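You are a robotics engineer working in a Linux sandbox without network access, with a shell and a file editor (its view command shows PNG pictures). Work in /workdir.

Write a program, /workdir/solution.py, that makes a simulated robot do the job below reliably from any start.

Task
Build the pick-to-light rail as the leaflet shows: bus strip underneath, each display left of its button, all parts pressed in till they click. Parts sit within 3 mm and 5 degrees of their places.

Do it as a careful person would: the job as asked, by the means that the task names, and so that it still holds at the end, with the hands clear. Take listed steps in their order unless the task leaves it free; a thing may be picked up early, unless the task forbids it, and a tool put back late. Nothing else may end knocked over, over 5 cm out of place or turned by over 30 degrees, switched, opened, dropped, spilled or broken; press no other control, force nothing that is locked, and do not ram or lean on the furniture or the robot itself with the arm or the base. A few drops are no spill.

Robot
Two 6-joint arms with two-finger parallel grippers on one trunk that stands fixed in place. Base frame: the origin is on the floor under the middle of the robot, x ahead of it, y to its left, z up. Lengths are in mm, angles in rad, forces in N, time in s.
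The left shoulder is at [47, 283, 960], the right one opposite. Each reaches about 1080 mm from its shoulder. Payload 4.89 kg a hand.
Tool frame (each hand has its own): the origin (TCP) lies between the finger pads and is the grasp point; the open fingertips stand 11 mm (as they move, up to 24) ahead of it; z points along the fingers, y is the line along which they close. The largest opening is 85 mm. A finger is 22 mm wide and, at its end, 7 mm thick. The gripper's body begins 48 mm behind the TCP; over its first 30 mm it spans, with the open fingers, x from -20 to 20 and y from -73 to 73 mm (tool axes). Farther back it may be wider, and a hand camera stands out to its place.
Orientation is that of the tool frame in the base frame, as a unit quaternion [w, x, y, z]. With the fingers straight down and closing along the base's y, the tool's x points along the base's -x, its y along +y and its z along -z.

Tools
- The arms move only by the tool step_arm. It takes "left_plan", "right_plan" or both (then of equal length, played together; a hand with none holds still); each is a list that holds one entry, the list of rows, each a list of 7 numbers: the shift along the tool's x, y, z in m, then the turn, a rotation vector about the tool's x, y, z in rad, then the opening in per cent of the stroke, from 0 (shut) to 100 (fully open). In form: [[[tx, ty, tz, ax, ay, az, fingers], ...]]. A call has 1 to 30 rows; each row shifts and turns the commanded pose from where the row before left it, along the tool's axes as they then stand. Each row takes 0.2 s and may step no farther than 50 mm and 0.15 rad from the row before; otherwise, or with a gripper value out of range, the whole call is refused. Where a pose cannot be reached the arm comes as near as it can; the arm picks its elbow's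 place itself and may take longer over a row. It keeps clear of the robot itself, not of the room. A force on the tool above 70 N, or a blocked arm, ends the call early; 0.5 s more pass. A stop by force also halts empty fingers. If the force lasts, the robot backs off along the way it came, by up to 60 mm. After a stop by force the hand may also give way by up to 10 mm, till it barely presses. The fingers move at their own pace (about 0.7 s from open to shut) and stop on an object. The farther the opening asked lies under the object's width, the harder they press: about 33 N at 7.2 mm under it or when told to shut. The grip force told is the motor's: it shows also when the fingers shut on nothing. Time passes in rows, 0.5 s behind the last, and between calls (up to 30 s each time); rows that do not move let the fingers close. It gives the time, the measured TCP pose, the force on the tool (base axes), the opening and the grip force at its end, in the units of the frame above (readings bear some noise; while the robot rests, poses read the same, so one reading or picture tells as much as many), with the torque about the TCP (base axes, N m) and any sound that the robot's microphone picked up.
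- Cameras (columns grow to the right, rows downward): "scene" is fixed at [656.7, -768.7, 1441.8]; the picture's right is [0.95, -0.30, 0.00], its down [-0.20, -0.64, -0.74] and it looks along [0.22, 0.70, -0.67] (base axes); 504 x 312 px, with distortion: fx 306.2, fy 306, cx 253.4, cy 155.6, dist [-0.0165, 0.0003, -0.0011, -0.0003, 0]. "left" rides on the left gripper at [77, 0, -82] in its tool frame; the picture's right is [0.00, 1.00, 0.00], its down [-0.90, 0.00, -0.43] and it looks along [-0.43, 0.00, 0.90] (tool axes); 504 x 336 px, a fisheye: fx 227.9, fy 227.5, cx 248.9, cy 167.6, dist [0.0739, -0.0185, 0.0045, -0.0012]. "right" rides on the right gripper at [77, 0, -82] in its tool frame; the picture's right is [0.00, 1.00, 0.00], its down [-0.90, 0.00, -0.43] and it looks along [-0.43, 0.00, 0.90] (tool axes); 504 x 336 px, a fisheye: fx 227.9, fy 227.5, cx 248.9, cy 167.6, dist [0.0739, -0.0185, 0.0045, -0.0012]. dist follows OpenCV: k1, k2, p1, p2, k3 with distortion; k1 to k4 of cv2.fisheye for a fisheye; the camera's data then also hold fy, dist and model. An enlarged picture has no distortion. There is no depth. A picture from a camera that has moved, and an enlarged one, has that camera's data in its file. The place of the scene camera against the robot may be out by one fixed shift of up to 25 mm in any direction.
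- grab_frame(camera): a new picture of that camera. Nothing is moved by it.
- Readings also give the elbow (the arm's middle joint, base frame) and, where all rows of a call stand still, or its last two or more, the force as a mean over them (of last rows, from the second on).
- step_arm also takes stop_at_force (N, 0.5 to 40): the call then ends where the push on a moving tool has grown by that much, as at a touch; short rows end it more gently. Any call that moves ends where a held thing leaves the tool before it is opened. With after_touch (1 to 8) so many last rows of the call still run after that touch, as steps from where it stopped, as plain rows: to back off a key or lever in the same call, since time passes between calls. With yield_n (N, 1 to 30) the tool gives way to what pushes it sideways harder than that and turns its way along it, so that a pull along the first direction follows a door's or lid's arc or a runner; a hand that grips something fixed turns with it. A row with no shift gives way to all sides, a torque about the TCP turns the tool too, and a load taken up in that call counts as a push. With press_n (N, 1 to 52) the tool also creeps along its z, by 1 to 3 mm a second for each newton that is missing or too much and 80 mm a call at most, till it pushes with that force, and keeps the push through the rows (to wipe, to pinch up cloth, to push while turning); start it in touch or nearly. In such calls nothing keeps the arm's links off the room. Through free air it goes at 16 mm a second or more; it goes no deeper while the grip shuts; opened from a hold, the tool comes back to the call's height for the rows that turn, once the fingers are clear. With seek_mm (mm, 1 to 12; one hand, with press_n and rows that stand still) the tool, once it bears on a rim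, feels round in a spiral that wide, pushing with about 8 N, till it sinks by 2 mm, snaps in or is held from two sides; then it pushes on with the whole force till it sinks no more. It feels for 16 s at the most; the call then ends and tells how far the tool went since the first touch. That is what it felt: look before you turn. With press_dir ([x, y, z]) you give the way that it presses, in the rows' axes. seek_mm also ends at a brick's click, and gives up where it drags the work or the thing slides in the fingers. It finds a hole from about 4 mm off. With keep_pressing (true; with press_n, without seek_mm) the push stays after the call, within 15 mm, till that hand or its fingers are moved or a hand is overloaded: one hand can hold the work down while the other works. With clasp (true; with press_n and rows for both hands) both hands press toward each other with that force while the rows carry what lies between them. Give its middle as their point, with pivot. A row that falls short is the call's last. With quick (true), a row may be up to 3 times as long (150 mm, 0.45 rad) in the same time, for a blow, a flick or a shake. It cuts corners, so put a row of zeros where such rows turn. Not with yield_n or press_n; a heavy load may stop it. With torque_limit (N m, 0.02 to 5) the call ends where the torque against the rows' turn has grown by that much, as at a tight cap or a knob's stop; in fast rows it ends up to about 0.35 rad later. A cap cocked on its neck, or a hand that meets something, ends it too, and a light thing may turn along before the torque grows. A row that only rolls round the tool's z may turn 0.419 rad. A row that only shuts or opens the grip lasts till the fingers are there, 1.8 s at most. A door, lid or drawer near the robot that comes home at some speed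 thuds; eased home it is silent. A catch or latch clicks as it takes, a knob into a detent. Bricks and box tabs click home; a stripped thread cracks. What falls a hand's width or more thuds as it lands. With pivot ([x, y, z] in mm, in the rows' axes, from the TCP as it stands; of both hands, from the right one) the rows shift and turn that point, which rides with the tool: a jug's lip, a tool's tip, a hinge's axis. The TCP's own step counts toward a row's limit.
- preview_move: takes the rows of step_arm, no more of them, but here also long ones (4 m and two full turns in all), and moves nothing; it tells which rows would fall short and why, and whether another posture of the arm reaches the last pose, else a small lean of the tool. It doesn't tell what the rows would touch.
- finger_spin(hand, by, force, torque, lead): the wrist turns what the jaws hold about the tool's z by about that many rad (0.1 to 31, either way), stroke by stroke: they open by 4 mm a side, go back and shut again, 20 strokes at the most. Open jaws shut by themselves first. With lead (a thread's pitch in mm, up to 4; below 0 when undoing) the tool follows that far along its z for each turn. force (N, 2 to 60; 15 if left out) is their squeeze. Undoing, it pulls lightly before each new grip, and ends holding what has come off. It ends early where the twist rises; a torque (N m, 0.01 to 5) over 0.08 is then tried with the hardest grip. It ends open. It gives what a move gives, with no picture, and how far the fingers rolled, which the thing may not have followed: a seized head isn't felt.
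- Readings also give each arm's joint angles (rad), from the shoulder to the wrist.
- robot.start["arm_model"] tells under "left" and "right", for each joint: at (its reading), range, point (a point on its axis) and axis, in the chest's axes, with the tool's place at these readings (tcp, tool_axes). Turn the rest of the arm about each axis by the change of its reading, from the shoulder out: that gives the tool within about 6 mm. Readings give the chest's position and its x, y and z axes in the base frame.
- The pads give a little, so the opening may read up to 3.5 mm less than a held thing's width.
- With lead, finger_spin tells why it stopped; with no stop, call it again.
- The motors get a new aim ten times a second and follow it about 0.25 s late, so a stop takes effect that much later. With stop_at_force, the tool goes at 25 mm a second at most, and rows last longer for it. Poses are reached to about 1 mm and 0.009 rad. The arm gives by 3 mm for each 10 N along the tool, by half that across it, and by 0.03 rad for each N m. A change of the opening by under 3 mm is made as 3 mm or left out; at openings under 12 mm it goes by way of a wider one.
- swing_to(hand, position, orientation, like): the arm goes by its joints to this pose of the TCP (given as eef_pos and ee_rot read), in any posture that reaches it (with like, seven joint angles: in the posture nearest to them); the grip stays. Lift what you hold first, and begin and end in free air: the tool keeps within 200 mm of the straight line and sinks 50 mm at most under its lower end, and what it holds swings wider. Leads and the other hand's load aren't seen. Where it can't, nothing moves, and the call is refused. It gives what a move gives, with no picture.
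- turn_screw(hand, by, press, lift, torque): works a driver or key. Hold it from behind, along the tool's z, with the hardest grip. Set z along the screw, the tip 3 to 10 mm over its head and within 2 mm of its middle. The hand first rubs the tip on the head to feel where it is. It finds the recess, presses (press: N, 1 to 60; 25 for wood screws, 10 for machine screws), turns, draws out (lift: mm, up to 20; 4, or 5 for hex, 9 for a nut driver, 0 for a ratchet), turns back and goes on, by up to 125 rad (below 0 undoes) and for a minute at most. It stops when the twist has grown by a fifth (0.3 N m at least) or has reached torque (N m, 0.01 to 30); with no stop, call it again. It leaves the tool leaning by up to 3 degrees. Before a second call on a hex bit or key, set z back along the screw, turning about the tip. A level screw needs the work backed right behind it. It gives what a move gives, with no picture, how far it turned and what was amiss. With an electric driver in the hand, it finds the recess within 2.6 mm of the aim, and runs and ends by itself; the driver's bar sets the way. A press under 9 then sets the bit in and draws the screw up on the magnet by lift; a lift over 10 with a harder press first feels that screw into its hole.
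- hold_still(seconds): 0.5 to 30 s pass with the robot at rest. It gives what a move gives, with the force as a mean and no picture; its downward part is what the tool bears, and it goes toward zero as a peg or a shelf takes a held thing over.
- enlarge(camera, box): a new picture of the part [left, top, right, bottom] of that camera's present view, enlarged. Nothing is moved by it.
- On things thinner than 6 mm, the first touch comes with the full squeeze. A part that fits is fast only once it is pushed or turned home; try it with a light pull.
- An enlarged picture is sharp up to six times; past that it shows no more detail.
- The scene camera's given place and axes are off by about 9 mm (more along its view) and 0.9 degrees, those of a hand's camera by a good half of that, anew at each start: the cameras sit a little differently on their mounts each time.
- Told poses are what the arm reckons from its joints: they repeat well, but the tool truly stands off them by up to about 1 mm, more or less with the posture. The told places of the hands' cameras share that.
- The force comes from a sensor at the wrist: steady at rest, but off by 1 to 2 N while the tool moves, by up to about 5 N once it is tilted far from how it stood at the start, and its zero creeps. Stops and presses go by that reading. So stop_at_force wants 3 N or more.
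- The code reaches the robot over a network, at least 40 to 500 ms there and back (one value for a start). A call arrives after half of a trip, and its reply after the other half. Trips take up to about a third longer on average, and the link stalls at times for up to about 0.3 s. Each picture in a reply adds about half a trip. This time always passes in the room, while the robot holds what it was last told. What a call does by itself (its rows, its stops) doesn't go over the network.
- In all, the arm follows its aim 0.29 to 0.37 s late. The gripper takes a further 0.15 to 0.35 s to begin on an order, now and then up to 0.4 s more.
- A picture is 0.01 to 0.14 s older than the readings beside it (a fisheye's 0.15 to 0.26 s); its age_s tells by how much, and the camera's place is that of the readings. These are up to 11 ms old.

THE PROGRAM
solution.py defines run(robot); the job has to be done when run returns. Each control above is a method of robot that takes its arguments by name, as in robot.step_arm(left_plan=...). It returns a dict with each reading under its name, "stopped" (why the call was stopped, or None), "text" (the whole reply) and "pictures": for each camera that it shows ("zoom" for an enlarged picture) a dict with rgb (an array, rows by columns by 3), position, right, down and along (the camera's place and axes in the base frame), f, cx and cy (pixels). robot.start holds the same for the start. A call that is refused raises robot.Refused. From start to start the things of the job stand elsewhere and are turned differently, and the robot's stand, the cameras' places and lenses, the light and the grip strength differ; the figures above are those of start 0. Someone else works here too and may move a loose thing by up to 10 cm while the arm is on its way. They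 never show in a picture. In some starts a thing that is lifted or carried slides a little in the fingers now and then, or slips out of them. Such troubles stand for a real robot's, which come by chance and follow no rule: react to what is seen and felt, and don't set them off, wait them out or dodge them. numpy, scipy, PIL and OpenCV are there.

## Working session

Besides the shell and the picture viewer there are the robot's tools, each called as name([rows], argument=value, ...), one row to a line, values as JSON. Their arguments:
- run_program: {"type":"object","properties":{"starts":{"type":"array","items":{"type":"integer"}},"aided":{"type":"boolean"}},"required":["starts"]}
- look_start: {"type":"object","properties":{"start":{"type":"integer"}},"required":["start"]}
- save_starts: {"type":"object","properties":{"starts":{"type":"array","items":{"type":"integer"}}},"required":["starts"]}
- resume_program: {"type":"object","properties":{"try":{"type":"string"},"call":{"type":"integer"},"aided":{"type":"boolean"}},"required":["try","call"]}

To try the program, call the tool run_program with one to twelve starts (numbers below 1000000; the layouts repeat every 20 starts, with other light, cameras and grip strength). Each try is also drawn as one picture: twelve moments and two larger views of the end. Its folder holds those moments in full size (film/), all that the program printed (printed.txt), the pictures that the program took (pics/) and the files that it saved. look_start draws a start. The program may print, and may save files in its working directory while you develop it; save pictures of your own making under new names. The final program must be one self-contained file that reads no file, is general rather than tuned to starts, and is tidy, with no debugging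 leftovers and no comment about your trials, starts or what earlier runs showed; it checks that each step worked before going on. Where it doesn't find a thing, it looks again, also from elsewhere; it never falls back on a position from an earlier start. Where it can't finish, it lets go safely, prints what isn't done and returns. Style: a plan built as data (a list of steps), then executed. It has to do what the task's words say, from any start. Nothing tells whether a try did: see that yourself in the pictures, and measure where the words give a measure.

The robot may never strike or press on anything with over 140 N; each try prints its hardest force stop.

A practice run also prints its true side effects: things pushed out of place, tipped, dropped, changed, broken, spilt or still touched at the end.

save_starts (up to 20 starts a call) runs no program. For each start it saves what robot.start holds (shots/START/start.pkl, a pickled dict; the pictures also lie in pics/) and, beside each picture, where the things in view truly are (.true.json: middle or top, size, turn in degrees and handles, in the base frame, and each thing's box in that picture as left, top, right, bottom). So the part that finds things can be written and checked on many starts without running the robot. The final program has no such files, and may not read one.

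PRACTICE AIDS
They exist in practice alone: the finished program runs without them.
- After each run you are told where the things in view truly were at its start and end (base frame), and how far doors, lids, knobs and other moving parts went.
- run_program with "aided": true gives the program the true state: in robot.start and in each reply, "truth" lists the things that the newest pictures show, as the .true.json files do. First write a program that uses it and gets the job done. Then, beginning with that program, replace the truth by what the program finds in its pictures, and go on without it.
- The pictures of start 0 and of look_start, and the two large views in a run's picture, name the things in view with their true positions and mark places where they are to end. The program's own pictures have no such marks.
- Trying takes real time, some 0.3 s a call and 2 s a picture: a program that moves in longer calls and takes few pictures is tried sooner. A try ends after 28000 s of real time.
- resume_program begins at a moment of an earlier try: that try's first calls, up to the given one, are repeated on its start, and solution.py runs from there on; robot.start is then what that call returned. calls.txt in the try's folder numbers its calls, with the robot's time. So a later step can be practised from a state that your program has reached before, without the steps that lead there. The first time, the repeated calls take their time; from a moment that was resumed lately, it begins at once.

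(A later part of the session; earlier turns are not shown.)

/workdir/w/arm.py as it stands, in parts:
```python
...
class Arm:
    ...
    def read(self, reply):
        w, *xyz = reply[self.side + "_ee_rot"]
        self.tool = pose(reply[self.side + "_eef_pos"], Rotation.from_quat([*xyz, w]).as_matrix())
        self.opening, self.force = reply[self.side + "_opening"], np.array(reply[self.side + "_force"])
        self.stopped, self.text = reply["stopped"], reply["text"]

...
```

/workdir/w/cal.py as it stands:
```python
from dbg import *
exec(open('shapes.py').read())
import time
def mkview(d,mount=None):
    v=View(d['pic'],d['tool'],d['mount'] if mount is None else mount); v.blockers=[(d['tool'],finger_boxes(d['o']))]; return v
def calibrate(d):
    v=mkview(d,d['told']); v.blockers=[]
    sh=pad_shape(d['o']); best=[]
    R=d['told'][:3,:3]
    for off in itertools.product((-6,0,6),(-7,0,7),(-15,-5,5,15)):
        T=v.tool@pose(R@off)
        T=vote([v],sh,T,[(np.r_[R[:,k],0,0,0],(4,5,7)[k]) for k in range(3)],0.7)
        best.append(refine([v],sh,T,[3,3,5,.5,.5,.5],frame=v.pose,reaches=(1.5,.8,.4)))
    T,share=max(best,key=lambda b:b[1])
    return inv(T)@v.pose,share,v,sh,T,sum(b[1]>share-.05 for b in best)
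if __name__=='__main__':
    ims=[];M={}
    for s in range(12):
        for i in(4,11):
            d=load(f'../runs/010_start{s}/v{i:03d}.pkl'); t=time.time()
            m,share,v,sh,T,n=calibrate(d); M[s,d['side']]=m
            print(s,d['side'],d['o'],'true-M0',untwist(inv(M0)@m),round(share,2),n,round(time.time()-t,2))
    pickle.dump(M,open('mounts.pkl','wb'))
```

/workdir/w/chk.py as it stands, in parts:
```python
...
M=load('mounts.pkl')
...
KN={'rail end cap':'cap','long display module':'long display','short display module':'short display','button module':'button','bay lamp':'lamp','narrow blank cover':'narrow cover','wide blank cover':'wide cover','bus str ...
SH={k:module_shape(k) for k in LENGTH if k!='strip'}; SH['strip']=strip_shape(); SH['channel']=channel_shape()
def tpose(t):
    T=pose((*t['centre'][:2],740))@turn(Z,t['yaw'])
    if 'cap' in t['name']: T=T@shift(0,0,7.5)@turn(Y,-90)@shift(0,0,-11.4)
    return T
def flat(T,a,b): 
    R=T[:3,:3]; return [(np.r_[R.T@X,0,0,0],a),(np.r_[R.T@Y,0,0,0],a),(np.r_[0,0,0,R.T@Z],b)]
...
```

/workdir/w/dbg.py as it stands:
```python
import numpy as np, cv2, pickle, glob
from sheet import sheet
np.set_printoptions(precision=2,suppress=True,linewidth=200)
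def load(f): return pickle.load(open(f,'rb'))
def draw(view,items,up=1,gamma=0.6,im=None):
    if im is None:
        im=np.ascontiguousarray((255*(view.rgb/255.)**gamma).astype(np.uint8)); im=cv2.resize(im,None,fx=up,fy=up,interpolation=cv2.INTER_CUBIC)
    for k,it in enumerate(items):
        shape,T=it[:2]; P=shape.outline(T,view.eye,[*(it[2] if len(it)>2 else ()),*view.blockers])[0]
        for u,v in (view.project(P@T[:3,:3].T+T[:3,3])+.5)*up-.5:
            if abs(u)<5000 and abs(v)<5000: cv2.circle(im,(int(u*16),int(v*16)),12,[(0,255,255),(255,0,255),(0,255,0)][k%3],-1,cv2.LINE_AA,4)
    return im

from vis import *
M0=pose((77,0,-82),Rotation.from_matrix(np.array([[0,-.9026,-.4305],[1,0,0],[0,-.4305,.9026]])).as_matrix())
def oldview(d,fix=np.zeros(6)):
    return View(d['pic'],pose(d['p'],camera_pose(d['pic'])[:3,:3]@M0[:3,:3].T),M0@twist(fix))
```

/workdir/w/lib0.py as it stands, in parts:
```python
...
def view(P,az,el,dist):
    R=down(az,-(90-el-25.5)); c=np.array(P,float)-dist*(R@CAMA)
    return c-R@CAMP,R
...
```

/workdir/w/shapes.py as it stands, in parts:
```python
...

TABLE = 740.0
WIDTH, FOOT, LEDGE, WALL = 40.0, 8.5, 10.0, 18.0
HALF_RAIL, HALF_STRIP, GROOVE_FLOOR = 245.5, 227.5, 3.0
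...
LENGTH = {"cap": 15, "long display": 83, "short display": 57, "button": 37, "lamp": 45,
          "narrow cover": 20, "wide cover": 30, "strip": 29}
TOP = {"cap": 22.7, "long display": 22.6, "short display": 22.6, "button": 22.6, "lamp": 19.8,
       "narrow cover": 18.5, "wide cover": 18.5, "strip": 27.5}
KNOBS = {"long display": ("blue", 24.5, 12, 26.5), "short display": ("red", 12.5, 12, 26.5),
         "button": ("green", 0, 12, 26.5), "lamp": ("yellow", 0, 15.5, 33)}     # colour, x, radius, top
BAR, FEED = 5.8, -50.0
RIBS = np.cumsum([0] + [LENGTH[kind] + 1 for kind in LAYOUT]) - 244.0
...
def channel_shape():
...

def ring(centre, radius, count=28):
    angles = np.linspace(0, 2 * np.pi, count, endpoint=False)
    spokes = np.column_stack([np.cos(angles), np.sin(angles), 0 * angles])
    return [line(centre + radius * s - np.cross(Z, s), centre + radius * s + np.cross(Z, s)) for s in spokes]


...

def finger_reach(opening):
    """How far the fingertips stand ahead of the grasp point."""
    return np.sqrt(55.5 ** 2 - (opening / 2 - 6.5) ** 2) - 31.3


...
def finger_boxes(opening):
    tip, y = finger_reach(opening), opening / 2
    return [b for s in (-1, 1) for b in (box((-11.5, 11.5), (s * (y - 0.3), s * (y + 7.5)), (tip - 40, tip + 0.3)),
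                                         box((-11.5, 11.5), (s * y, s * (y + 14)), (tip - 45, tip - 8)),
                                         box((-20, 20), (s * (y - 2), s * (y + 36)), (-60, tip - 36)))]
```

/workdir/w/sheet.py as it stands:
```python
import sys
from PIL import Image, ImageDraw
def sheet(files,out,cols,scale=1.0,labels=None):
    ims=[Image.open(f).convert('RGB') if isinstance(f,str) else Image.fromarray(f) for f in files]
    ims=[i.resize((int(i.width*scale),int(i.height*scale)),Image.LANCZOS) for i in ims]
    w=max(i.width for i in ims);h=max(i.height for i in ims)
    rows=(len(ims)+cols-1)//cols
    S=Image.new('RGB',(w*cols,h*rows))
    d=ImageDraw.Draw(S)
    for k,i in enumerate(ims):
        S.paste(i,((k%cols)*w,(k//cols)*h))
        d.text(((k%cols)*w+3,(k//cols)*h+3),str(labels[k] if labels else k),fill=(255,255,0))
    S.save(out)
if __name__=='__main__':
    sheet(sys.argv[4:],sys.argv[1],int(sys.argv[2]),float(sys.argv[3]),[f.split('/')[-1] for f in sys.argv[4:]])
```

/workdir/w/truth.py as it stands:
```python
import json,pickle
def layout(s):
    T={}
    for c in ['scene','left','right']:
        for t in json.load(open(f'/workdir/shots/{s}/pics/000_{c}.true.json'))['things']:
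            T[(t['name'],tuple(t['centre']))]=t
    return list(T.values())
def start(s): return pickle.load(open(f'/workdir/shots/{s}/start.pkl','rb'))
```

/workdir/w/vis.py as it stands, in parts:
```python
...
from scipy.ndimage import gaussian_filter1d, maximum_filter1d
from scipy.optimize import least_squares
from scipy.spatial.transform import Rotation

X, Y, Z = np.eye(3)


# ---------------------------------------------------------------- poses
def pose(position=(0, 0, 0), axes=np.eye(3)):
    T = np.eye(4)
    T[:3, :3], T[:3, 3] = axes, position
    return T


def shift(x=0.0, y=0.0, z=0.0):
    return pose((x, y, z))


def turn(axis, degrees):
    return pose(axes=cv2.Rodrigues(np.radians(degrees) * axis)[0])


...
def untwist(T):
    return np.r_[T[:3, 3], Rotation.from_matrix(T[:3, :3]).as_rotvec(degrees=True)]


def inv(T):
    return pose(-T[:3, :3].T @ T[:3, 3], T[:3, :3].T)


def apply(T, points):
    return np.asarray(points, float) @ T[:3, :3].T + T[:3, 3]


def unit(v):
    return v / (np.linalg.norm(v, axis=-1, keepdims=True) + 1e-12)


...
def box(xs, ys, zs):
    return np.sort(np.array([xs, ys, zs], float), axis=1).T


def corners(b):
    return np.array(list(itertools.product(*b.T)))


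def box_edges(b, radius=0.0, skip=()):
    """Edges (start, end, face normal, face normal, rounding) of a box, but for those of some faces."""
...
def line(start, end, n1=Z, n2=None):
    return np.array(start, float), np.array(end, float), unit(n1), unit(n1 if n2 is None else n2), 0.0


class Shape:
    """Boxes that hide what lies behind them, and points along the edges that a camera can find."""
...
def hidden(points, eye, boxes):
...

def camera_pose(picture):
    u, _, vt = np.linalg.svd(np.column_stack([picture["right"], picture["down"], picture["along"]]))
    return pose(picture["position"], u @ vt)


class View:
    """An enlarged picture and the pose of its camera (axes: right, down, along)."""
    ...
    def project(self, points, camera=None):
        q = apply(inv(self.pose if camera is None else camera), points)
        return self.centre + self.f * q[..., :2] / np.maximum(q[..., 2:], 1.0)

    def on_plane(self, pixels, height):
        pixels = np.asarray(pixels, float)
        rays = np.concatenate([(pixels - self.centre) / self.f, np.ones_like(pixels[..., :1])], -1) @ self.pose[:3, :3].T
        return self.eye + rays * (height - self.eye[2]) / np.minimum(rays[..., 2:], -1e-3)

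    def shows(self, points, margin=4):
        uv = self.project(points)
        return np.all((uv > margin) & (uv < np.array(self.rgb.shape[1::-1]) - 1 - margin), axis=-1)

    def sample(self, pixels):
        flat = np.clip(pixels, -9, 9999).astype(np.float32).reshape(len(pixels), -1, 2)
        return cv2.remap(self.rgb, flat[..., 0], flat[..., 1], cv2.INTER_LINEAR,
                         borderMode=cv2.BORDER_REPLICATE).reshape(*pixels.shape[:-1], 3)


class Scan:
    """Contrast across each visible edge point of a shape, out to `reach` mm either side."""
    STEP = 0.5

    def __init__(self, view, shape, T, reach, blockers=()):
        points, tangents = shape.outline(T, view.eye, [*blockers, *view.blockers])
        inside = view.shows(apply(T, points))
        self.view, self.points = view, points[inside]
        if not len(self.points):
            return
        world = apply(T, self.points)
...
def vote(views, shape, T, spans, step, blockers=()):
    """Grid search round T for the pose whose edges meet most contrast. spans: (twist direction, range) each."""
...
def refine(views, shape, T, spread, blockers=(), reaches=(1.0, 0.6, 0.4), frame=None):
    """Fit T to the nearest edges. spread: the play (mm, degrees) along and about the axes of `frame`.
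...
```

```bash
cd /workdir/w
cat > t.py <<'E'
from chk import *
def table_colour(v):
    g=np.stack(np.meshgrid(np.arange(5,500,6),np.arange(5,500,6)),-1).reshape(-1,2).astype(float)
    P=v.on_plane(g,740); ok=(P[:,0]>610)&(P[:,0]<1030)&(abs(P[:,1])<640)
    return np.median(v.sample(g[ok][:,None])[:,0],0)
for s in (0,1,4,7,9):
    D=[load(f) for f in sorted(glob.glob(f'../runs/010_start{s}/v*.pkl'))]
    C=np.log([table_colour(mkview(d,M[s,d['side']])) for i,d in enumerate(D) if i not in(4,11)])
    print(s,C[:,0]-C[:,1],C[:,2]-C[:,1])
ims=[]
for s,i in((0,0),(4,7),(5,1),(7,0),(9,8),(10,2),(11,1),(6,7)):
    d=load(f'../runs/010_start{s}/v{i:03d}.pkl'); v=mkview(d,M[s,d['side']]); tc=table_colour(v)
    c=np.log((cv2.GaussianBlur(v.rgb,(0,0),1.0)+4)/(tc+4)); u,w,l=c[...,0]-c[...,1],c[...,2]-c[...,1],c[...,1]
    rough=np.hypot(*np.gradient(l))
    lab=np.select([u>.5,(u<-.4)&(w<0),w>.6,w<-.6,(abs(u)<.07)&(abs(w)<.12)&(rough<.035),l<-.35,w>.15],[0,1,2,3,4,5,6],7)
    pal=np.array([(255,0,0),(0,200,0),(0,0,255),(255,255,0),(200,170,120),(0,0,0),(255,255,255),(255,0,255)],np.uint8)
    ims+=[d['pic']['rgb'],pal[lab]]
sheet(ims,'a.png',4,.8)
E
python t.py
```

```text
0 [0.2  0.19 0.19 0.18 0.19 0.19 0.19 0.17 0.18 0.18 0.18 0.18] [-0.37 -0.38 -0.37 -0.38 -0.37 -0.37 -0.37 -0.36 -0.36 -0.36 -0.37 -0.36]
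1 [0.15 0.14 0.14 0.14 0.13 0.13 0.15 0.13 0.14 0.13 0.14 0.14] [-0.31 -0.31 -0.3  -0.3  -0.3  -0.29 -0.31 -0.3  -0.3  -0.3  -0.31 -0.3 ]
4 [0.17 0.16 0.16 0.16 0.15 0.15 0.16 0.15 0.16 0.15 0.15 0.16] [-0.33 -0.33 -0.32 -0.32 -0.32 -0.32 -0.36 -0.34 -0.35 -0.35 -0.35 -0.35]
7 [0.19 0.18 0.19 0.19 0.19 0.17 0.14 0.12 0.13 0.13 0.13 0.12] [-0.35 -0.33 -0.33 -0.33 -0.32 -0.33 -0.3  -0.3  -0.31 -0.3  -0.31 -0.3 ]
9 [0.15 0.14 0.15 0.14 0.14 0.15 0.15 0.14 0.15 0.15 0.16 0.15] [-0.32 -0.31 -0.31 -0.31 -0.31 -0.3  -0.33 -0.32 -0.32 -0.31 -0.32 -0.33]
```

View /workdir/w/a.png

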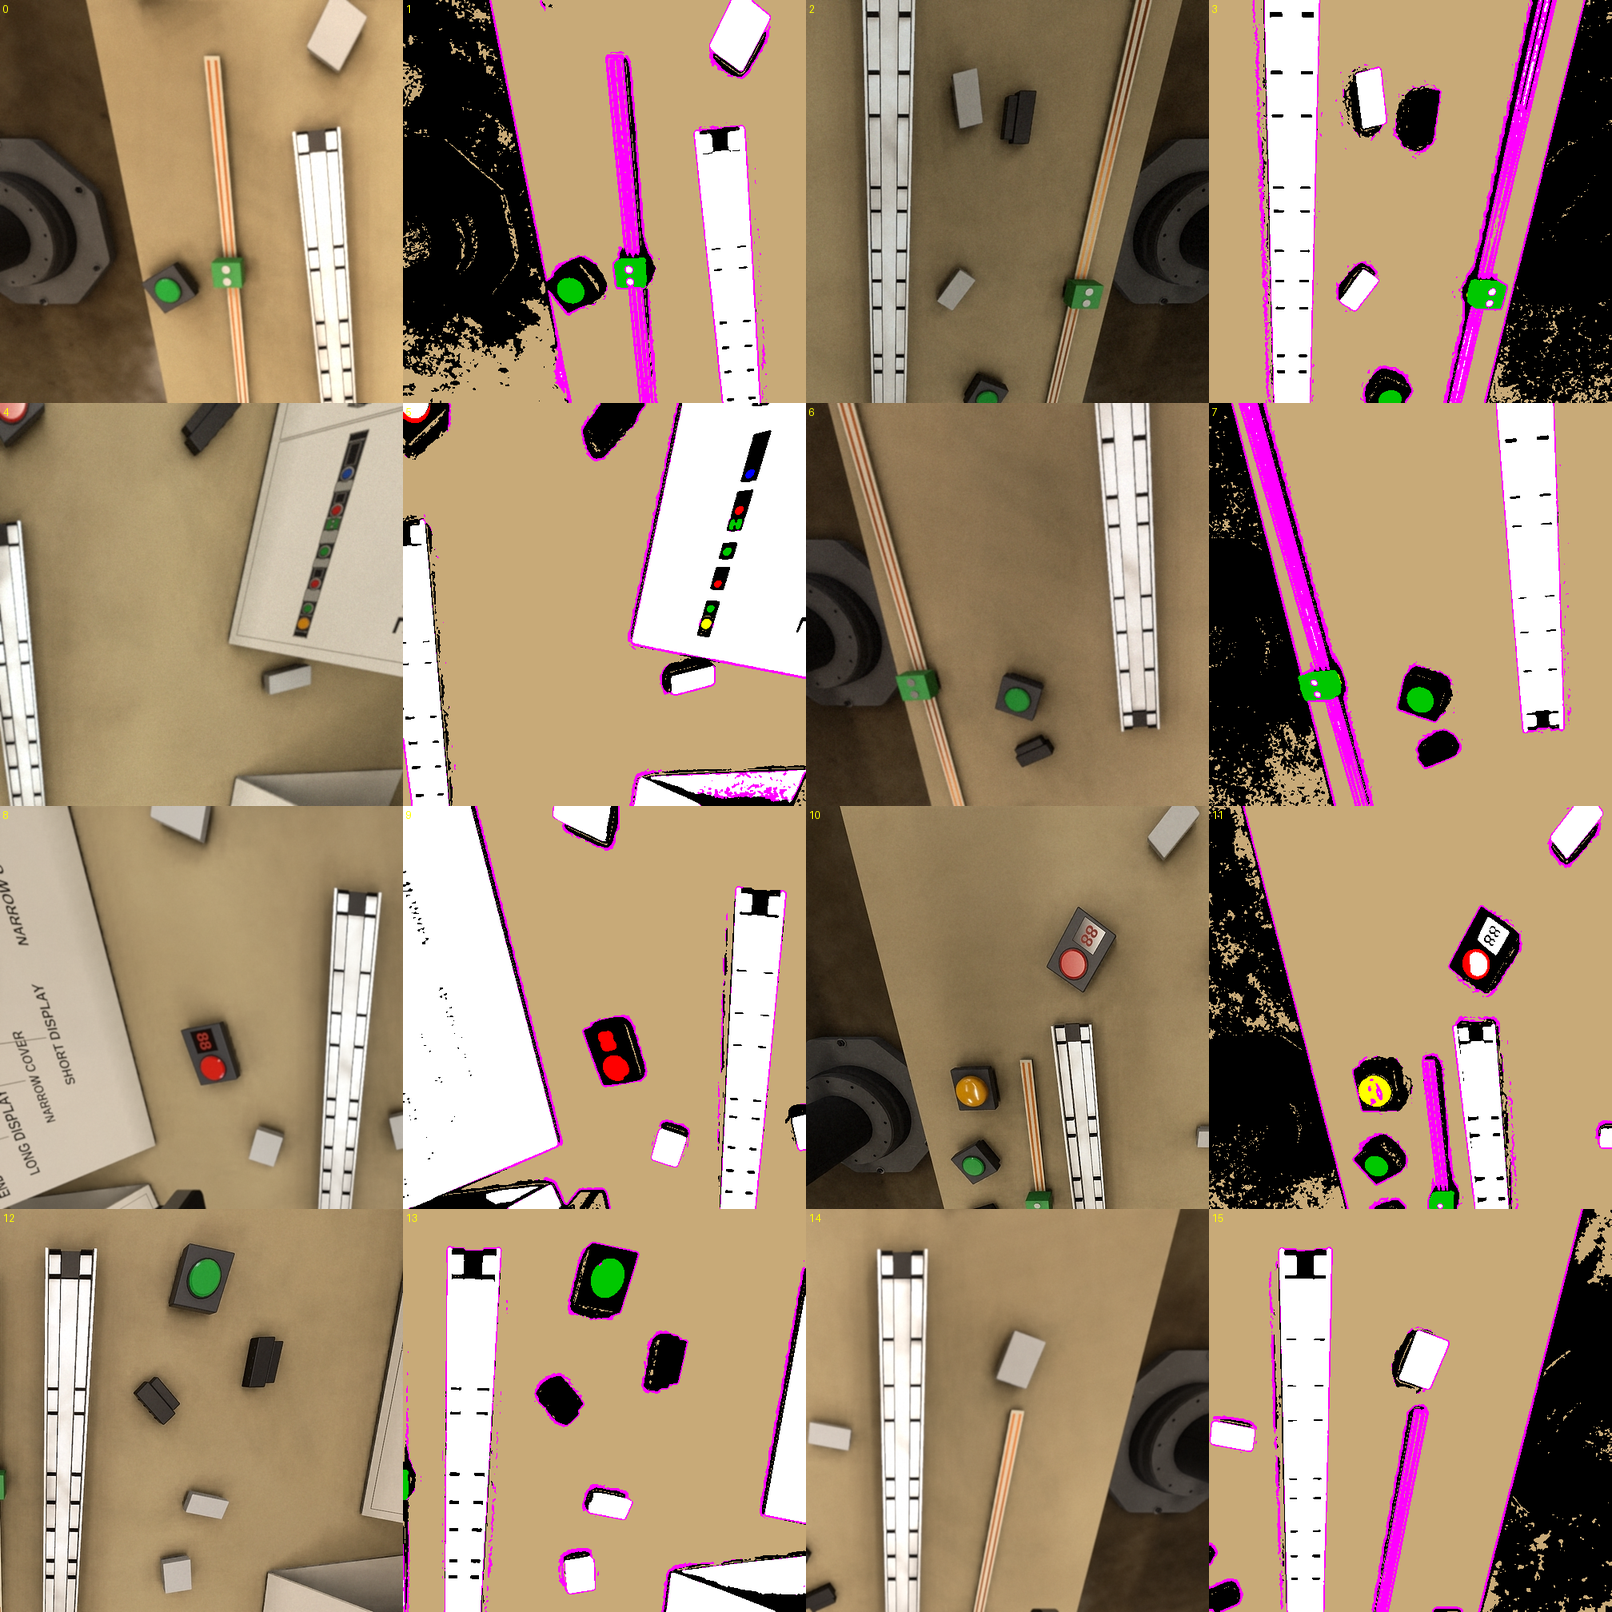

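```bash
cd /workdir/w; cat > t.py <<'E'
from chk import *
# mean top view per kind, to place knob and window
acc={}
xs=np.arange(-50,50,.25); ys=np.arange(-25,25,.25)
for s in range(12):
    D=[load(f) for f in sorted(glob.glob(f'../runs/010_start{s}/v*.pkl'))]
    for i,d in enumerate(D):
        if i in(4,11): continue
        v=mkview(d,M[s,d['side']])
        for t in layout(s):
            k=KN[t['name']]; T0=tpose(t)
            if k not in KNOBS and k!='strip': continue
            if not v.shows(apply(T0,corners(SH[k].boxes[0])),10).all(): continue
            if k=='strip':
                V=[mkview(e,M[s,e['side']]) for j,e in enumerate(D) if j not in(4,11) and e['side']==d['side']]
                T=vote(V,SH[k],T0,flat(T0,6,1),0.5); T,sh=refine(V,SH[k],T,[2,2,0,0,0,2],frame=pose(T[:3,3]),reaches=(1.5,1))
                print(s,untwist(inv(T0)@T)[[0,1,5]],round(sh,2),end=' | '); T=T@shift(-50,0,0)
            else:
                T=vote([v],SH[k],T0,flat(T0,5,2),0.5); T,sh=refine([v],SH[k],T,[2,2,0,0,0,2],frame=pose(T[:3,3]),reaches=(1.5,1))
            g=np.stack([*np.meshgrid(xs,ys),np.full((len(ys),len(xs)),TOP[k]+(2 if k in KNOBS else 0))],-1)
            acc.setdefault(k,[]).append(v.sample(v.project(apply(T,g))))
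ims=[]
for k,a in acc.items():
    im=(255*(np.mean(a,0)/255)**.6).astype(np.uint8).copy()
    for x in range(-40,41,10): cv2.line(im,((x+50)*4,0),((x+50)*4,12),(0,0,255),1); cv2.line(im,((x+50)*4,98),((x+50)*4,102),(0,255,255),1)
    ims.append(im)
sheet(ims,'a.png',3,1.4,list(acc))
E
python t.py
```

```text
0 [ 0.38 -0.56 -0.15] 0.92 | 1 [ 0.84  0.6  -0.03] 0.92 | 1 [ 0.12  0.14 -0.02] 0.83 | 2 [-0.88 -0.13 -0.51] 0.97 | 2 [ 1.77 -2.42 -0.57] 0.95 | 3 [-1.04  0.01 -0.27] 0.83 | 3 [-1.04  0.01 -0.27] 0.83 | 4 [-1.28 -0.41  0.1 ] 0.81 | 5 [0.56 0.27 0.43] 0.86 | 5 [0.64 0.44 0.41] 0.87 | 6 [-0.18  1.4  -0.47] 0.85 | 7 [ 0.22 -1.44  0.02] 0.94 | 8 [0.77 0.06 0.15] 0.87 | 9 [ 0.06 -0.23  0.01] 0.85 | 10 [ 0.65  0.65 -0.21] 0.9 | 11 [-0.6   0.77  0.62] 0.93 | 
```

View /workdir/w/a.png

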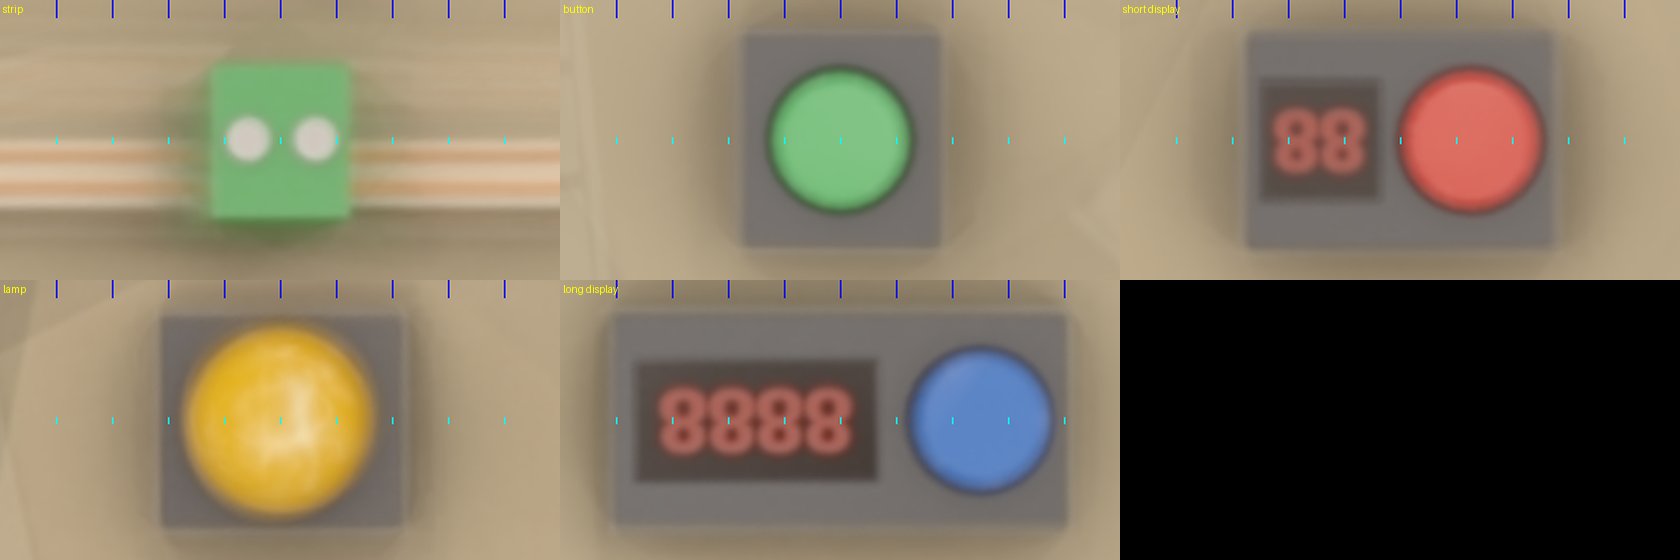

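```bash
cd /workdir/w; python - <<'E'
s=open('shapes.py').read()
a=s.index('def ring('); b=s.index('def finger_reach')
s=s[:a]+'''def skin(b, top, side):
    """Points on the faces of a box: position, normal and the finish expected there."""
    rows = []
    for k, end in itertools.product(range(3), (0, 1)):
        spans = [[b[end, n]] if n == k else np.linspace(b[0, n] + 1.8, b[1, n] - 1.8, int(np.ptp(b[:, n]) / 3.5))
                 for n in range(3)]
        normal = np.eye(3)[k] * (2 * end - 1)
        rows += [[*p, *normal, top, side] for p in itertools.product(*spans)]
    return np.array(rows)


def module_shape(kind):
    half = LENGTH[kind] / 2
    head = box((-half, half), (-WIDTH / 2, WIDTH / 2), (FOOT, TOP[kind]))
    foot = box((1.2 - half, half - 1.2), (-16.6, 16.6), (0, FOOT))
    shape = Shape([grown(head, -0.25), grown(foot, -0.25)], box_edges(head, 0.6) + box_edges(foot, 0.6, skip=[Z]))
    finish = (PALE_TOP, PALE_SIDE) if "cover" in kind else (DARK_TOP, DARK_SIDE)
    shape.skin = np.vstack([skin(head, *finish), skin(foot, *finish)])
    if kind in KNOBS:
        colour, middle, radius, top = KNOBS[kind]
        shape.boxes += [box((middle - a * radius, middle + a * radius), (-b * radius, b * radius), (TOP[kind], top - 0.5))
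                        for a, b in ((0.95, 0.5), (0.78, 0.78), (0.5, 0.95))]
        x, y, z = shape.skin[:, :3].T
        face = z == TOP[kind]
        shape.skin[face & (np.abs(y) < 11) & (x < middle - radius) & ("display" in kind), 6:] = WINDOW
        shape.skin[face & (np.hypot(x - middle, y) < radius + 1), 2] = top
        shape.skin[face & (np.hypot(x - middle, y) < radius + 1), 6:] = colour
    return shape


def strip_shape():
    bar = box((-HALF_STRIP, HALF_STRIP), (-6.5, 6.5), (0, BAR))
    block = box((FEED - 13, FEED + 13), (-14, 14), (9.5, TOP["strip"]))
    neck = box((FEED - 13, FEED + 13), (-6, 6), (BAR, 9.5))
    stripes = [line((-HALF_STRIP + 3, y, BAR), (HALF_STRIP - 3, y, BAR)) for y in (-4.6, -2, 2, 4.6)]
    shape = Shape([grown(b, -0.25) for b in (block, bar, neck)], box_edges(bar, 0.6) + box_edges(block, 0.6) + stripes)
    shape.skin = skin(block, GREEN, GREEN)
    return shape


'''+s[b:]
a=s.index('KNOBS = '); b=s.index('BAR, FEED')
s=s[:a]+'''KNOBS = {"long display": (BLUE, 25.2, 12, 26.5), "short display": (RED, 12.7, 12, 26.5),
         "button": (GREEN, 0, 12, 26.5), "lamp": (YELLOW, 0, 16.5, 33)}     # colour, x, radius, top
'''+s[b:]
s+='''

SHAPES = {kind: strip_shape() if kind == "strip" else module_shape(kind) for kind in LENGTH}
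SHAPES["channel"] = channel_shape()
'''
s=s.replace("TABLE = 740.0\n","")
open('shapes.py','w').write(s)
v=open('vis.py').read()
v=v.replace("from scipy.optimize import least_squares\n","")
v=v.replace("X, Y, Z = np.eye(3)\n","X, Y, Z = np.eye(3)\nTABLE = 740.0\n")
v=v.replace('''def corners(b):''','''def grown(b, by):
    return b + np.outer((-1, 1), by)


def corners(b):''')
v=v.replace('''def camera_pose(picture):''','''# What a pixel looks like, and how well that suits each finish of a surface.
RED, GREEN, BLUE, YELLOW, BARE, DARK, PALE, SHADE, OTHER, UNSEEN = range(10)
DARK_TOP, DARK_SIDE, PALE_TOP, PALE_SIDE, WINDOW = range(4, 9)
SUITS = np.array([[2.0, -2, -2, -2, -2, -1.5, 0, -1, 0, 0],
                  [-2, 2.0, -2, -2, -2, -1.5, 0, -1, 0, 0],
                  [-2, -2, 2.0, -2, -2, -1.5, 0, -1, 0, 0],
                  [-2, -2, -2, 2.0, -2, -1.5, 0, -1, 0.5, 0],
                  [-1, -1, -1, -1, -2, 1.0, -0.5, -0.3, -0.5, 0],
                  [-1, -1, -1, -1, -1, 0.8, -0.5, 0.5, -0.5, 0],
                  [-2, -2, -2, -2, -2, -1.5, 1.0, -1.5, -0.5, 0],
                  [-1, -1, -1, -1, -0.2, 0.1, 0.4, 0.2, 0.2, 0],
                  [0.7, -1, -1, -1, -2, 1.0, 0.5, 0.5, 0.5, 0]], np.float32)


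def camera_pose(picture):''')
v=v.replace('''

class Scan:''','''
    def tints(self):
        """Per pixel, the logarithms of red over green, blue over green, and green."""
        r, g, b = np.moveaxis(np.log(cv2.GaussianBlur(self.rgb, (0, 0), 1.0) + 4), 2, 0)
        return np.dstack([r - g, b - g, g])

    def classify(self, table_tint):
        """Label each pixel by its colour relative to the bare table."""
        red, blue, light = np.moveaxis(self.tints() - (*table_tint, 0), 2, 0)
        tan = (np.abs(red) < 0.07) & (np.abs(blue) < 0.12)
        light -= np.percentile(light[tan] if tan.any() else light, 60)
        smooth = np.hypot(*np.gradient(light)) < 0.04
        rules = {RED: red > 0.45, GREEN: (red < -0.35) & (blue < 0.05), BLUE: blue > 0.55, YELLOW: blue < -0.5,
                 BARE: tan & smooth & (light > -0.8), DARK: (light < -0.3) & (blue > 0.13), SHADE: light < -0.3,
                 PALE: blue > 0.15}
        self.labels = np.select(list(rules.values()), list(rules), OTHER).astype(np.uint8)
        self.labels[[0, -1]] = self.labels[:, [0, -1]] = UNSEEN
        for frame, boxes in self.blockers:
            self.cover(frame, boxes)

    def cover(self, frame, boxes):
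        for b in boxes:
            hull = cv2.convexHull(np.clip(self.project(apply(frame, corners(b))), -9999, 9999).astype(np.int32))
            cv2.fillConvexPoly(self.labels, hull, UNSEEN)

    def label_at(self, pixels):
        u, v = np.moveaxis(np.clip(pixels + 0.5, 0, np.array(self.labels.shape[::-1]) - 1).astype(np.int32), -1, 0)
        return self.labels[v, u]

    def agreement(self, shape, T, shifts=np.zeros((1, 3))):
        """Area (skin points) whose colour suits the shape at T moved by each shift, and the most there could be."""
        eye = apply(inv(T), self.eye)
        facing = (unit(eye - shape.skin[:, :3]) * shape.skin[:, 3:6]).sum(1)
        seen = (facing > 0) & ~hidden(shape.skin[:, :3], eye, shape.boxes)
        points, weight = apply(T, shape.skin[seen, :3]), facing[seen]
        finish = np.where(shape.skin[seen, 3:6] @ T[2, :3] > 0.7, *shape.skin[seen, 6:].T).astype(int)
        middle = points.mean(0)
        labels = self.label_at(self.project(points) + (self.project(middle + shifts) - self.project(middle))[:, None])
        return SUITS[finish, labels] @ weight, ((labels != UNSEEN) * SUITS[finish].max(1)) @ weight


class Scan:''')
open('vis.py','w').write(v)
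E
cat > find.py <<'E'


# ---------------------------------------------------------------- finding things on the table

CELL = 2.0
GRID = np.stack(np.meshgrid(np.arange(560, 1160, CELL), np.arange(-720, 720, CELL), indexing="ij"), -1)
RESTS = {"foot": np.eye(4), "end": turn(Y, -90), "other end": turn(Y, 90),
         "side": turn(X, 90), "other side": turn(X, -90), "head": turn(X, 180)}
FLAT = np.array([3.0, 3.0, 0, 0, 0, 3.0])


def cells(points):
    index = np.rint((np.asarray(points)[..., :2] - GRID[0, 0]) / CELL).astype(int)
    return tuple(np.moveaxis(np.clip(index, 0, np.array(GRID.shape[:2]) - 1), -1, 0))


def lying(kind, rest, xy, yaw):
    """Pose of a thing that rests on the table, with its middle over xy."""
    points = apply(RESTS[rest], np.vstack([corners(grown(b, 0.25)) for b in SHAPES[kind].boxes]))
    x, y, _ = (points.min(0) + points.max(0)) / 2
    return shift(*xy, TABLE) @ turn(Z, yaw) @ shift(-x, -y, -points[:, 2].min()) @ RESTS[rest]


def fit_flat(views, shape, T, span, angle):
    """Fit a thing that rests on the table and is within span (mm) and angle (degrees) of T."""
    x, y, z = T[:3, :3]
    T = vote(views, shape, T, [(np.r_[x, 0, 0, 0], span), (np.r_[y, 0, 0, 0], span), (np.r_[0, 0, 0, z], angle)], 0.6)
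    return refine(views, shape, T, FLAT, frame=pose(T[:3, 3]), reaches=(1.5, 1.0, 0.7))


def colour_match(views, shape, T):
    area, most = np.sum([view.agreement(shape, T) for view in views], axis=0)[:, 0]
    return area / max(most, 20.0), area


def taken_cells(views):
    """Cells that were seen, and that no view shows as bare table."""
    points = np.dstack([GRID, np.full(GRID.shape[:2], TABLE + 5)])
    labels = np.array([view.label_at(view.project(points)) for view in views])
    taken = (labels != UNSEEN).any(0) & ~(labels == BARE).any(0)
    return cv2.morphologyEx(taken.astype(np.uint8), cv2.MORPH_CLOSE, np.ones((2, 2))), (labels == BARE).any(0)


def find_bar(taken, length, width):
    """Middle and direction of the bar of that size that stands out best against the table."""
    best, size = (-np.inf, None, None), 2 * (max(taken.shape) // 2) + 60
    long, wide = int(length / CELL), int(width / CELL) | 1
    for yaw in np.arange(0, 180, 1.0):
        warp = cv2.getRotationMatrix2D((taken.shape[1] / 2, taken.shape[0] / 2), 90 - yaw, 1)
        warp[:, 2] += (size - taken.shape[1]) / 2, (size - taken.shape[0]) / 2
        turned = cv2.warpAffine(taken * np.uint8(255), warp, (size, size))
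        core, hem = (cv2.boxFilter(turned, cv2.CV_32F, k, normalize=False) for k in ((long, wide), (long + 16, wide + 12)))
        score = core / (long * wide) - (hem - core) / ((long + 16) * (wide + 12) - long * wide)
        _, top, _, at = cv2.minMaxLoc(score)
        if top > best[0]:
            best = top, GRID[0, 0] + CELL * (cv2.invertAffineTransform(warp) @ (*at, 1))[::-1], yaw
    return best[1:]


def find_long(views, taken, kind, shape):
    """The channel or the strip: pose and share of its edges found."""
    xy, yaw = find_bar(taken, *((2 * HALF_RAIL, WIDTH) if kind == "channel" else (2 * HALF_STRIP, 14)))
    fits = []
    for way in (0, 180):
        T = shift(*xy, TABLE) @ turn(Z, yaw + way)
        T = vote(views, shape, T, [(np.r_[X, 0, 0, 0], 10), (np.r_[Y, 0, 0, 0], 6), (np.r_[0, 0, 0, Z], 1.5)], 1.0)
        T, share = fit_flat(views, shape, T, 2, 0.3)
        fits.append((T, share * (colour_match(views, shape, T)[0] > 0.4 if kind == "strip" else 1)))
    return max(fits, key=lambda fit: fit[1])


def recognise(views, xy, options):
    """The (kind, rest) option that best explains the pictures round xy: quality, kind and pose."""
    views = [v for v in views if v.shows([*xy, TABLE + 10], -10)]
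    shifts = np.array([(x, y, 0) for x in range(-18, 19, 3) for y in range(-18, 19, 3)], float)
    guesses = []
    for kind, rest in options:
        for yaw in range(0, 180 if rest == "foot" and "display" not in kind else 360, 10):
            T = lying(kind, rest, xy, yaw)
            area = sum(view.agreement(SHAPES[kind], T, shifts)[0] for view in views)
            guesses.append((area.max(), kind, pose(shifts[area.argmax()]) @ T))
    fits = []
    for _, kind, T in sorted(guesses, key=lambda guess: -guess[0])[:10]:
        T, share = fit_flat(views, SHAPES[kind], T, 4, 8)
        match, area = colour_match(views, SHAPES[kind], T)
        fits.append((area * share, match * share, kind, T))
    return max(fits, key=lambda fit: fit[0])[1:]


def footprint(kind, T, margin):
    mask = np.zeros(GRID.shape[:2], np.uint8)
    points = apply(T, np.vstack([corners(grown(b, margin)) for b in SHAPES[kind].boxes]))
    return cv2.fillConvexPoly(mask, cv2.convexHull(np.column_stack(cells(points)[::-1]).astype(np.int32)), 1)


def find_modules(views, taken):
    """Recognise the module-sized patches of taken cells, and clear them."""
    kinds = [kind for kind in LENGTH if kind != "strip"]
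    usual = [(kind, "foot") for kind in kinds] + [("cap", "end")]
    found, tried = [], np.zeros(taken.shape, bool)
    while True:
        depth = cv2.distanceTransform(taken, cv2.DIST_L2, 5) * CELL
        peaks = (depth >= cv2.dilate(depth, np.ones((13, 13)))) & (depth > 5) & (depth < 32) & ~tried
        if not peaks.any():
            return found
        peak = np.unravel_index(np.argmax(peaks * depth), depth.shape)
        _, patches = cv2.connectedComponents((depth > 0.7 * depth[peak]).astype(np.uint8))
        patch = patches == patches[peak]
        tried |= patch
        if np.ptp(GRID[patch], axis=0).max() < 100:
            quality, kind, T = recognise(views, GRID[patch].mean(0), usual)
            found.append((quality, kind, T))
            if quality > 0.3:
                taken[footprint(kind, T, 6) > 0] = 0
E
cat > lib.py <<'E'
from dbg import *
import time
for _f in ('shapes.py','find.py'): exec(open('/workdir/w/'+_f).read())
from truth import layout
KN={'rail end cap':'cap','long display module':'long display','short display module':'short display','button module':'button','bay lamp':'lamp','narrow blank cover':'narrow cover','wide blank cover':'wide cover','bus strip':'strip','light rail channel':'channel'}
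def mkview(d,mount=None):
    v=View(d['pic'],d['tool'],d['mount'] if mount is None else mount); v.blockers=[(d['tool'],finger_boxes(d['o']))]; return v
def tpose(t):
    T=pose((*t['centre'][:2],740))@turn(Z,t['yaw'])
    if 'cap' in t['name']: T=T@shift(0,0,7.5)@turn(Y,-90)@shift(0,0,-11.4)
    return T
E
cat > t.py <<'E'
from lib import *
import sys
M=load('mounts.pkl')
for s in map(int,sys.argv[1:]):
    t0=time.time()
    D=[load(f) for f in sorted(glob.glob(f'../runs/010_start{s}/v*.pkl'))]
    V=[]
    for side in('left','right'):
        W=[mkview(d,M[s,side]) for i,d in enumerate(D) if d['side']==side and i not in(4,11)]
        tint=np.median(np.vstack([v.tints()[::4,::4].reshape(-1,3) for v in W]),0)[:2]
        for v in W: v.classify(tint)
        V+=W
    taken,bare=taken_cells(V); tk=taken.copy()
    L=[(KN[t['name']],tpose(t)) for t in layout(s)]
    def rep(k,T,q):
        c=[untwist(inv(T0)@T@F) for k0,T0 in L if k0==k for F in([np.eye(4)] if 'display' in k or k in('strip','channel') else [np.eye(4),turn(Z,180)])]
        e=min(c,key=lambda e:np.linalg.norm(e)); ok=np.linalg.norm(e[:3])<3.5 and np.linalg.norm(e[3:])<3
        print(f"{k[:5]} {q:.2f}"+('' if ok else f' BAD{T[:2,3].round()}'),end='; ')
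    print(s,end=': ')
    for k in('channel','strip'):
        T,q=find_long(V,taken,k,SHAPES[k]); rep(k,T,q); taken[footprint(k,T,5)>0]=0
    t1=time.time()
    for q,k,T in find_modules(V,taken): rep(k,T,q)
    print('time',round(t1-t0,1),round(time.time()-t1,1))
    cv2.imwrite(f'tk{s}.png',np.dstack([tk*255,taken*255,bare*100]).astype(np.uint8)[::-1,::-1])
E
python t.py 0 1 2 3 4 5 > o1.txt 2>&1 & python t.py 6 7 8 9 10 11 > o2.txt 2>&1; wait; cat o1.txt o2.txt; python sheet.py a.png 2 1 tk0.png tk4.png tk5.png tk7.png tk10.png tk11.png
```

```text
0: chann 0.91; strip 0.00 BAD[880. 704.]; short 0.70; lamp 0.52; short 0.65; long  0.70; butto 0.68; butto 0.70; wide  0.74; butto -0.02 BAD[735.  86.]; wide  0.66; cap -0.00 BAD[ 601. -647.]; narro 0.41; cap 0.62; cap 0.64; narro 0.62; cap 0.01 BAD[620. 652.]; cap -0.01 BAD[ 605. -652.]; cap -0.11 BAD[628. -66.]; long  0.05 BAD[ 560. -473.]; long  0.02 BAD[616. 140.]; time 3.5 25.0
1: chann 0.91; strip 0.86; long  0.14 BAD[597. 723.]; long  0.80; short 0.69; short 0.80; lamp 0.59; butto 0.44; butto 0.81; wide  0.73; long  0.03 BAD[ 553. -597.]; long  0.08 BAD[663. 728.]; wide  0.54; cap 0.83; long  0.09 BAD[ 551. -442.]; cap 0.67; narro 0.61; cap -0.05 BAD[ 576. -674.]; narro 0.90; narro -0.00 BAD[ 555. -710.]; long  0.05 BAD[548. -82.]; time 4.0 27.7
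2: chann 0.85; strip 0.00 BAD[878. 704.]; long  0.78; short 0.57; lamp 0.58; short 0.75; butto 0.80; butto 0.83; wide  0.67; butto -0.00 BAD[655. -22.]; wide  0.63; cap 0.80; cap 0.77; narro 0.80; narro 0.73; long  0.04 BAD[542. -59.]; cap -0.07 BAD[ 633. -699.]; cap 0.04 BAD[576. -69.]; cap -0.08 BAD[ 649. -704.]; time 3.9 19.1
3: chann 0.90; strip 0.84; long  0.69; butto 0.50; short 0.68; short 0.70; lamp 0.47; butto 0.89; wide  0.71; wide  0.97; cap 0.66; narro 0.94; cap 0.61; cap 0.00 BAD[583. -38.]; narro 0.92; long  0.11 BAD[573. 167.]; cap -0.02 BAD[ 640. -553.]; cap 0.01 BAD[ 593. -528.]; cap -0.03 BAD[ 654. -570.]; short 0.09 BAD[1177. -373.]; time 3.8 20.2
4: chann 0.93; strip 0.80; wide  0.50 BAD[691. 622.]; long  0.83; short 0.74; lamp 0.59; butto 0.70; butto 0.63; short 0.75; wide  0.72; wide  0.80; cap 0.71; narro 0.63; cap 0.81; narro 0.74; cap 0.12 BAD[ 563. -697.]; cap 0.06 BAD[ 560. -720.]; cap 0.03 BAD[ 562. -693.]; cap 0.03 BAD[ 561. -692.]; wide  0.50 BAD[685. 629.]; time 4.2 21.0
5: chann 0.94; strip 0.00 BAD[882. 705.]; short 0.56; lamp 0.53; long  0.85; butto 0.46; short 0.78; butto 0.65; wide  0.65; butto -0.01 BAD[661.  26.]; cap 0.79; wide  0.63; cap 0.80; narro 0.66; cap -0.02 BAD[ 556. -659.]; cap -0.27 BAD[653. 163.]; narro -0.01 BAD[ 560. -691.]; long  0.06 BAD[ 570. -468.]; long  0.10 BAD[540. -76.]; cap -0.07 BAD[ 597. -682.]; cap -0.14 BAD[ 625. -708.]; time 3.3 23.7
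6: chann 0.87; strip 0.00 BAD[884. 706.]; long  0.76; lamp 0.49; short 0.67; butto 0.73; short 0.79; long  0.03 BAD[ 552. -521.]; butto 0.89; wide  0.53; butto -0.03 BAD[721. 131.]; wide  0.81; cap 0.56; long  0.01 BAD[ 560. -536.]; cap 0.62; long  0.11 BAD[ 541. -425.]; narro 0.85; narro 0.59; cap -0.31 BAD[719.  85.]; cap -0.04 BAD[ 586. -654.]; long  0.03 BAD[ 568. -471.]; narro -0.01 BAD[ 555. -694.]; long  0.00 BAD[541. -15.]; narro -0.00 BAD[ 544. -664.]; long  0.02 BAD[540. -80.]; cap -0.09 BAD[ 629. -705.]; cap -0.07 BAD[ 660. -698.]; time 3.5 27.4
7: chann 0.95; strip 0.91; long  0.02 BAD[ 558. -533.]; short 0.76; long  0.81; butto 0.71; lamp 0.60; short 0.74; butto 0.82; cap 0.01 BAD[ 591. -626.]; wide  0.78; wide  0.64; long  0.08 BAD[ 563. -463.]; cap 0.66; cap 0.75; narro 0.96; narro 0.71; cap -0.01 BAD[ 644. -630.]; cap -0.02 BAD[ 651. -669.]; cap -0.02 BAD[ 659. -672.]; cap -0.05 BAD[ 663. -635.]; cap -0.01 BAD[ 626. -642.]; cap -0.02 BAD[ 650. -632.]; cap -0.02 BAD[ 637. -657.]; time 4.0 21.1
8: chann 0.83; strip 0.83; long  0.13 BAD[ 545. -491.]; short 0.65; butto 0.55; long  0.66; short 0.68; butto 0.81; lamp 0.44; wide  0.64; wide  0.51; cap 0.70; cap 0.74; narro 0.72; narro 0.88; cap -0.10 BAD[ 586. -641.]; cap -0.08 BAD[ 592. -623.]; cap -0.09 BAD[ 645. -671.]; cap -0.10 BAD[ 651. -670.]; cap -0.11 BAD[ 653. -669.]; cap -0.18 BAD[ 649. -656.]; cap -0.13 BAD[ 637. -670.]; time 3.8 25.2
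9: chann 0.75; strip 0.79; short 0.52; long  0.76; long  0.10 BAD[ 552. -432.]; long  0.10 BAD[ 549. -469.]; butto 0.63; lamp 0.52; short 0.62; cap 0.00 BAD[ 569. -571.]; butto 0.69; wide  0.62; cap 0.78; cap 0.69; wide  0.46; cap -0.02 BAD[ 583. -620.]; narro 0.61; cap -0.03 BAD[ 581. -630.]; narro 0.66; narro 0.15 BAD[1177.   52.]; cap -0.08 BAD[ 631. -664.]; cap -0.00 BAD[ 579. -583.]; cap -0.08 BAD[ 636. -649.]; time 4.0 27.5
10: chann 0.29 BAD[581. 473.]; strip 0.84; long  0.02 BAD[ 565. -533.]; short 0.72; long  0.75; lamp 0.52; butto 0.64; long  0.19 BAD[549. 202.]; long  0.19 BAD[ 553. -472.]; short 0.69; butto 0.76; cap 0.01 BAD[ 588. -619.]; wide  0.68; wide  0.73; cap 0.84; cap 0.81; cap -0.00 BAD[ 641. -630.]; narro 0.84; narro 0.73; long  0.01 BAD[542.  13.]; cap -0.00 BAD[ 636. -647.]; cap -0.00 BAD[567.   1.]; cap -0.02 BAD[ 647. -621.]; cap -0.01 BAD[ 634. -650.]; long  0.11 BAD[ 547. -418.]; cap 0.00 BAD[545.  -8.]; time 3.5 32.2
11: chann 0.97; strip 0.00 BAD[875. 707.]; short 0.79; lamp 0.54; butto 0.79; short 0.74; long  0.80; butto 0.78; wide  0.68; wide  0.77; cap 0.78; cap -0.36 BAD[760. 101.]; narro 0.78; cap 0.74; narro 0.73; cap -0.00 BAD[ 601. -620.]; cap 0.10 BAD[ 621. -430.]; cap -0.01 BAD[ 622. -647.]; cap -0.00 BAD[ 599. -645.]; long  0.02 BAD[ 616. -256.]; cap 0.04 BAD[ 615. -452.]; cap -0.01 BAD[ 623. -592.]; long  0.09 BAD[ 587. -461.]; cap -0.03 BAD[560. -52.]; cap -0.11 BAD[627. -62.]; time 3.9 22.1
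```

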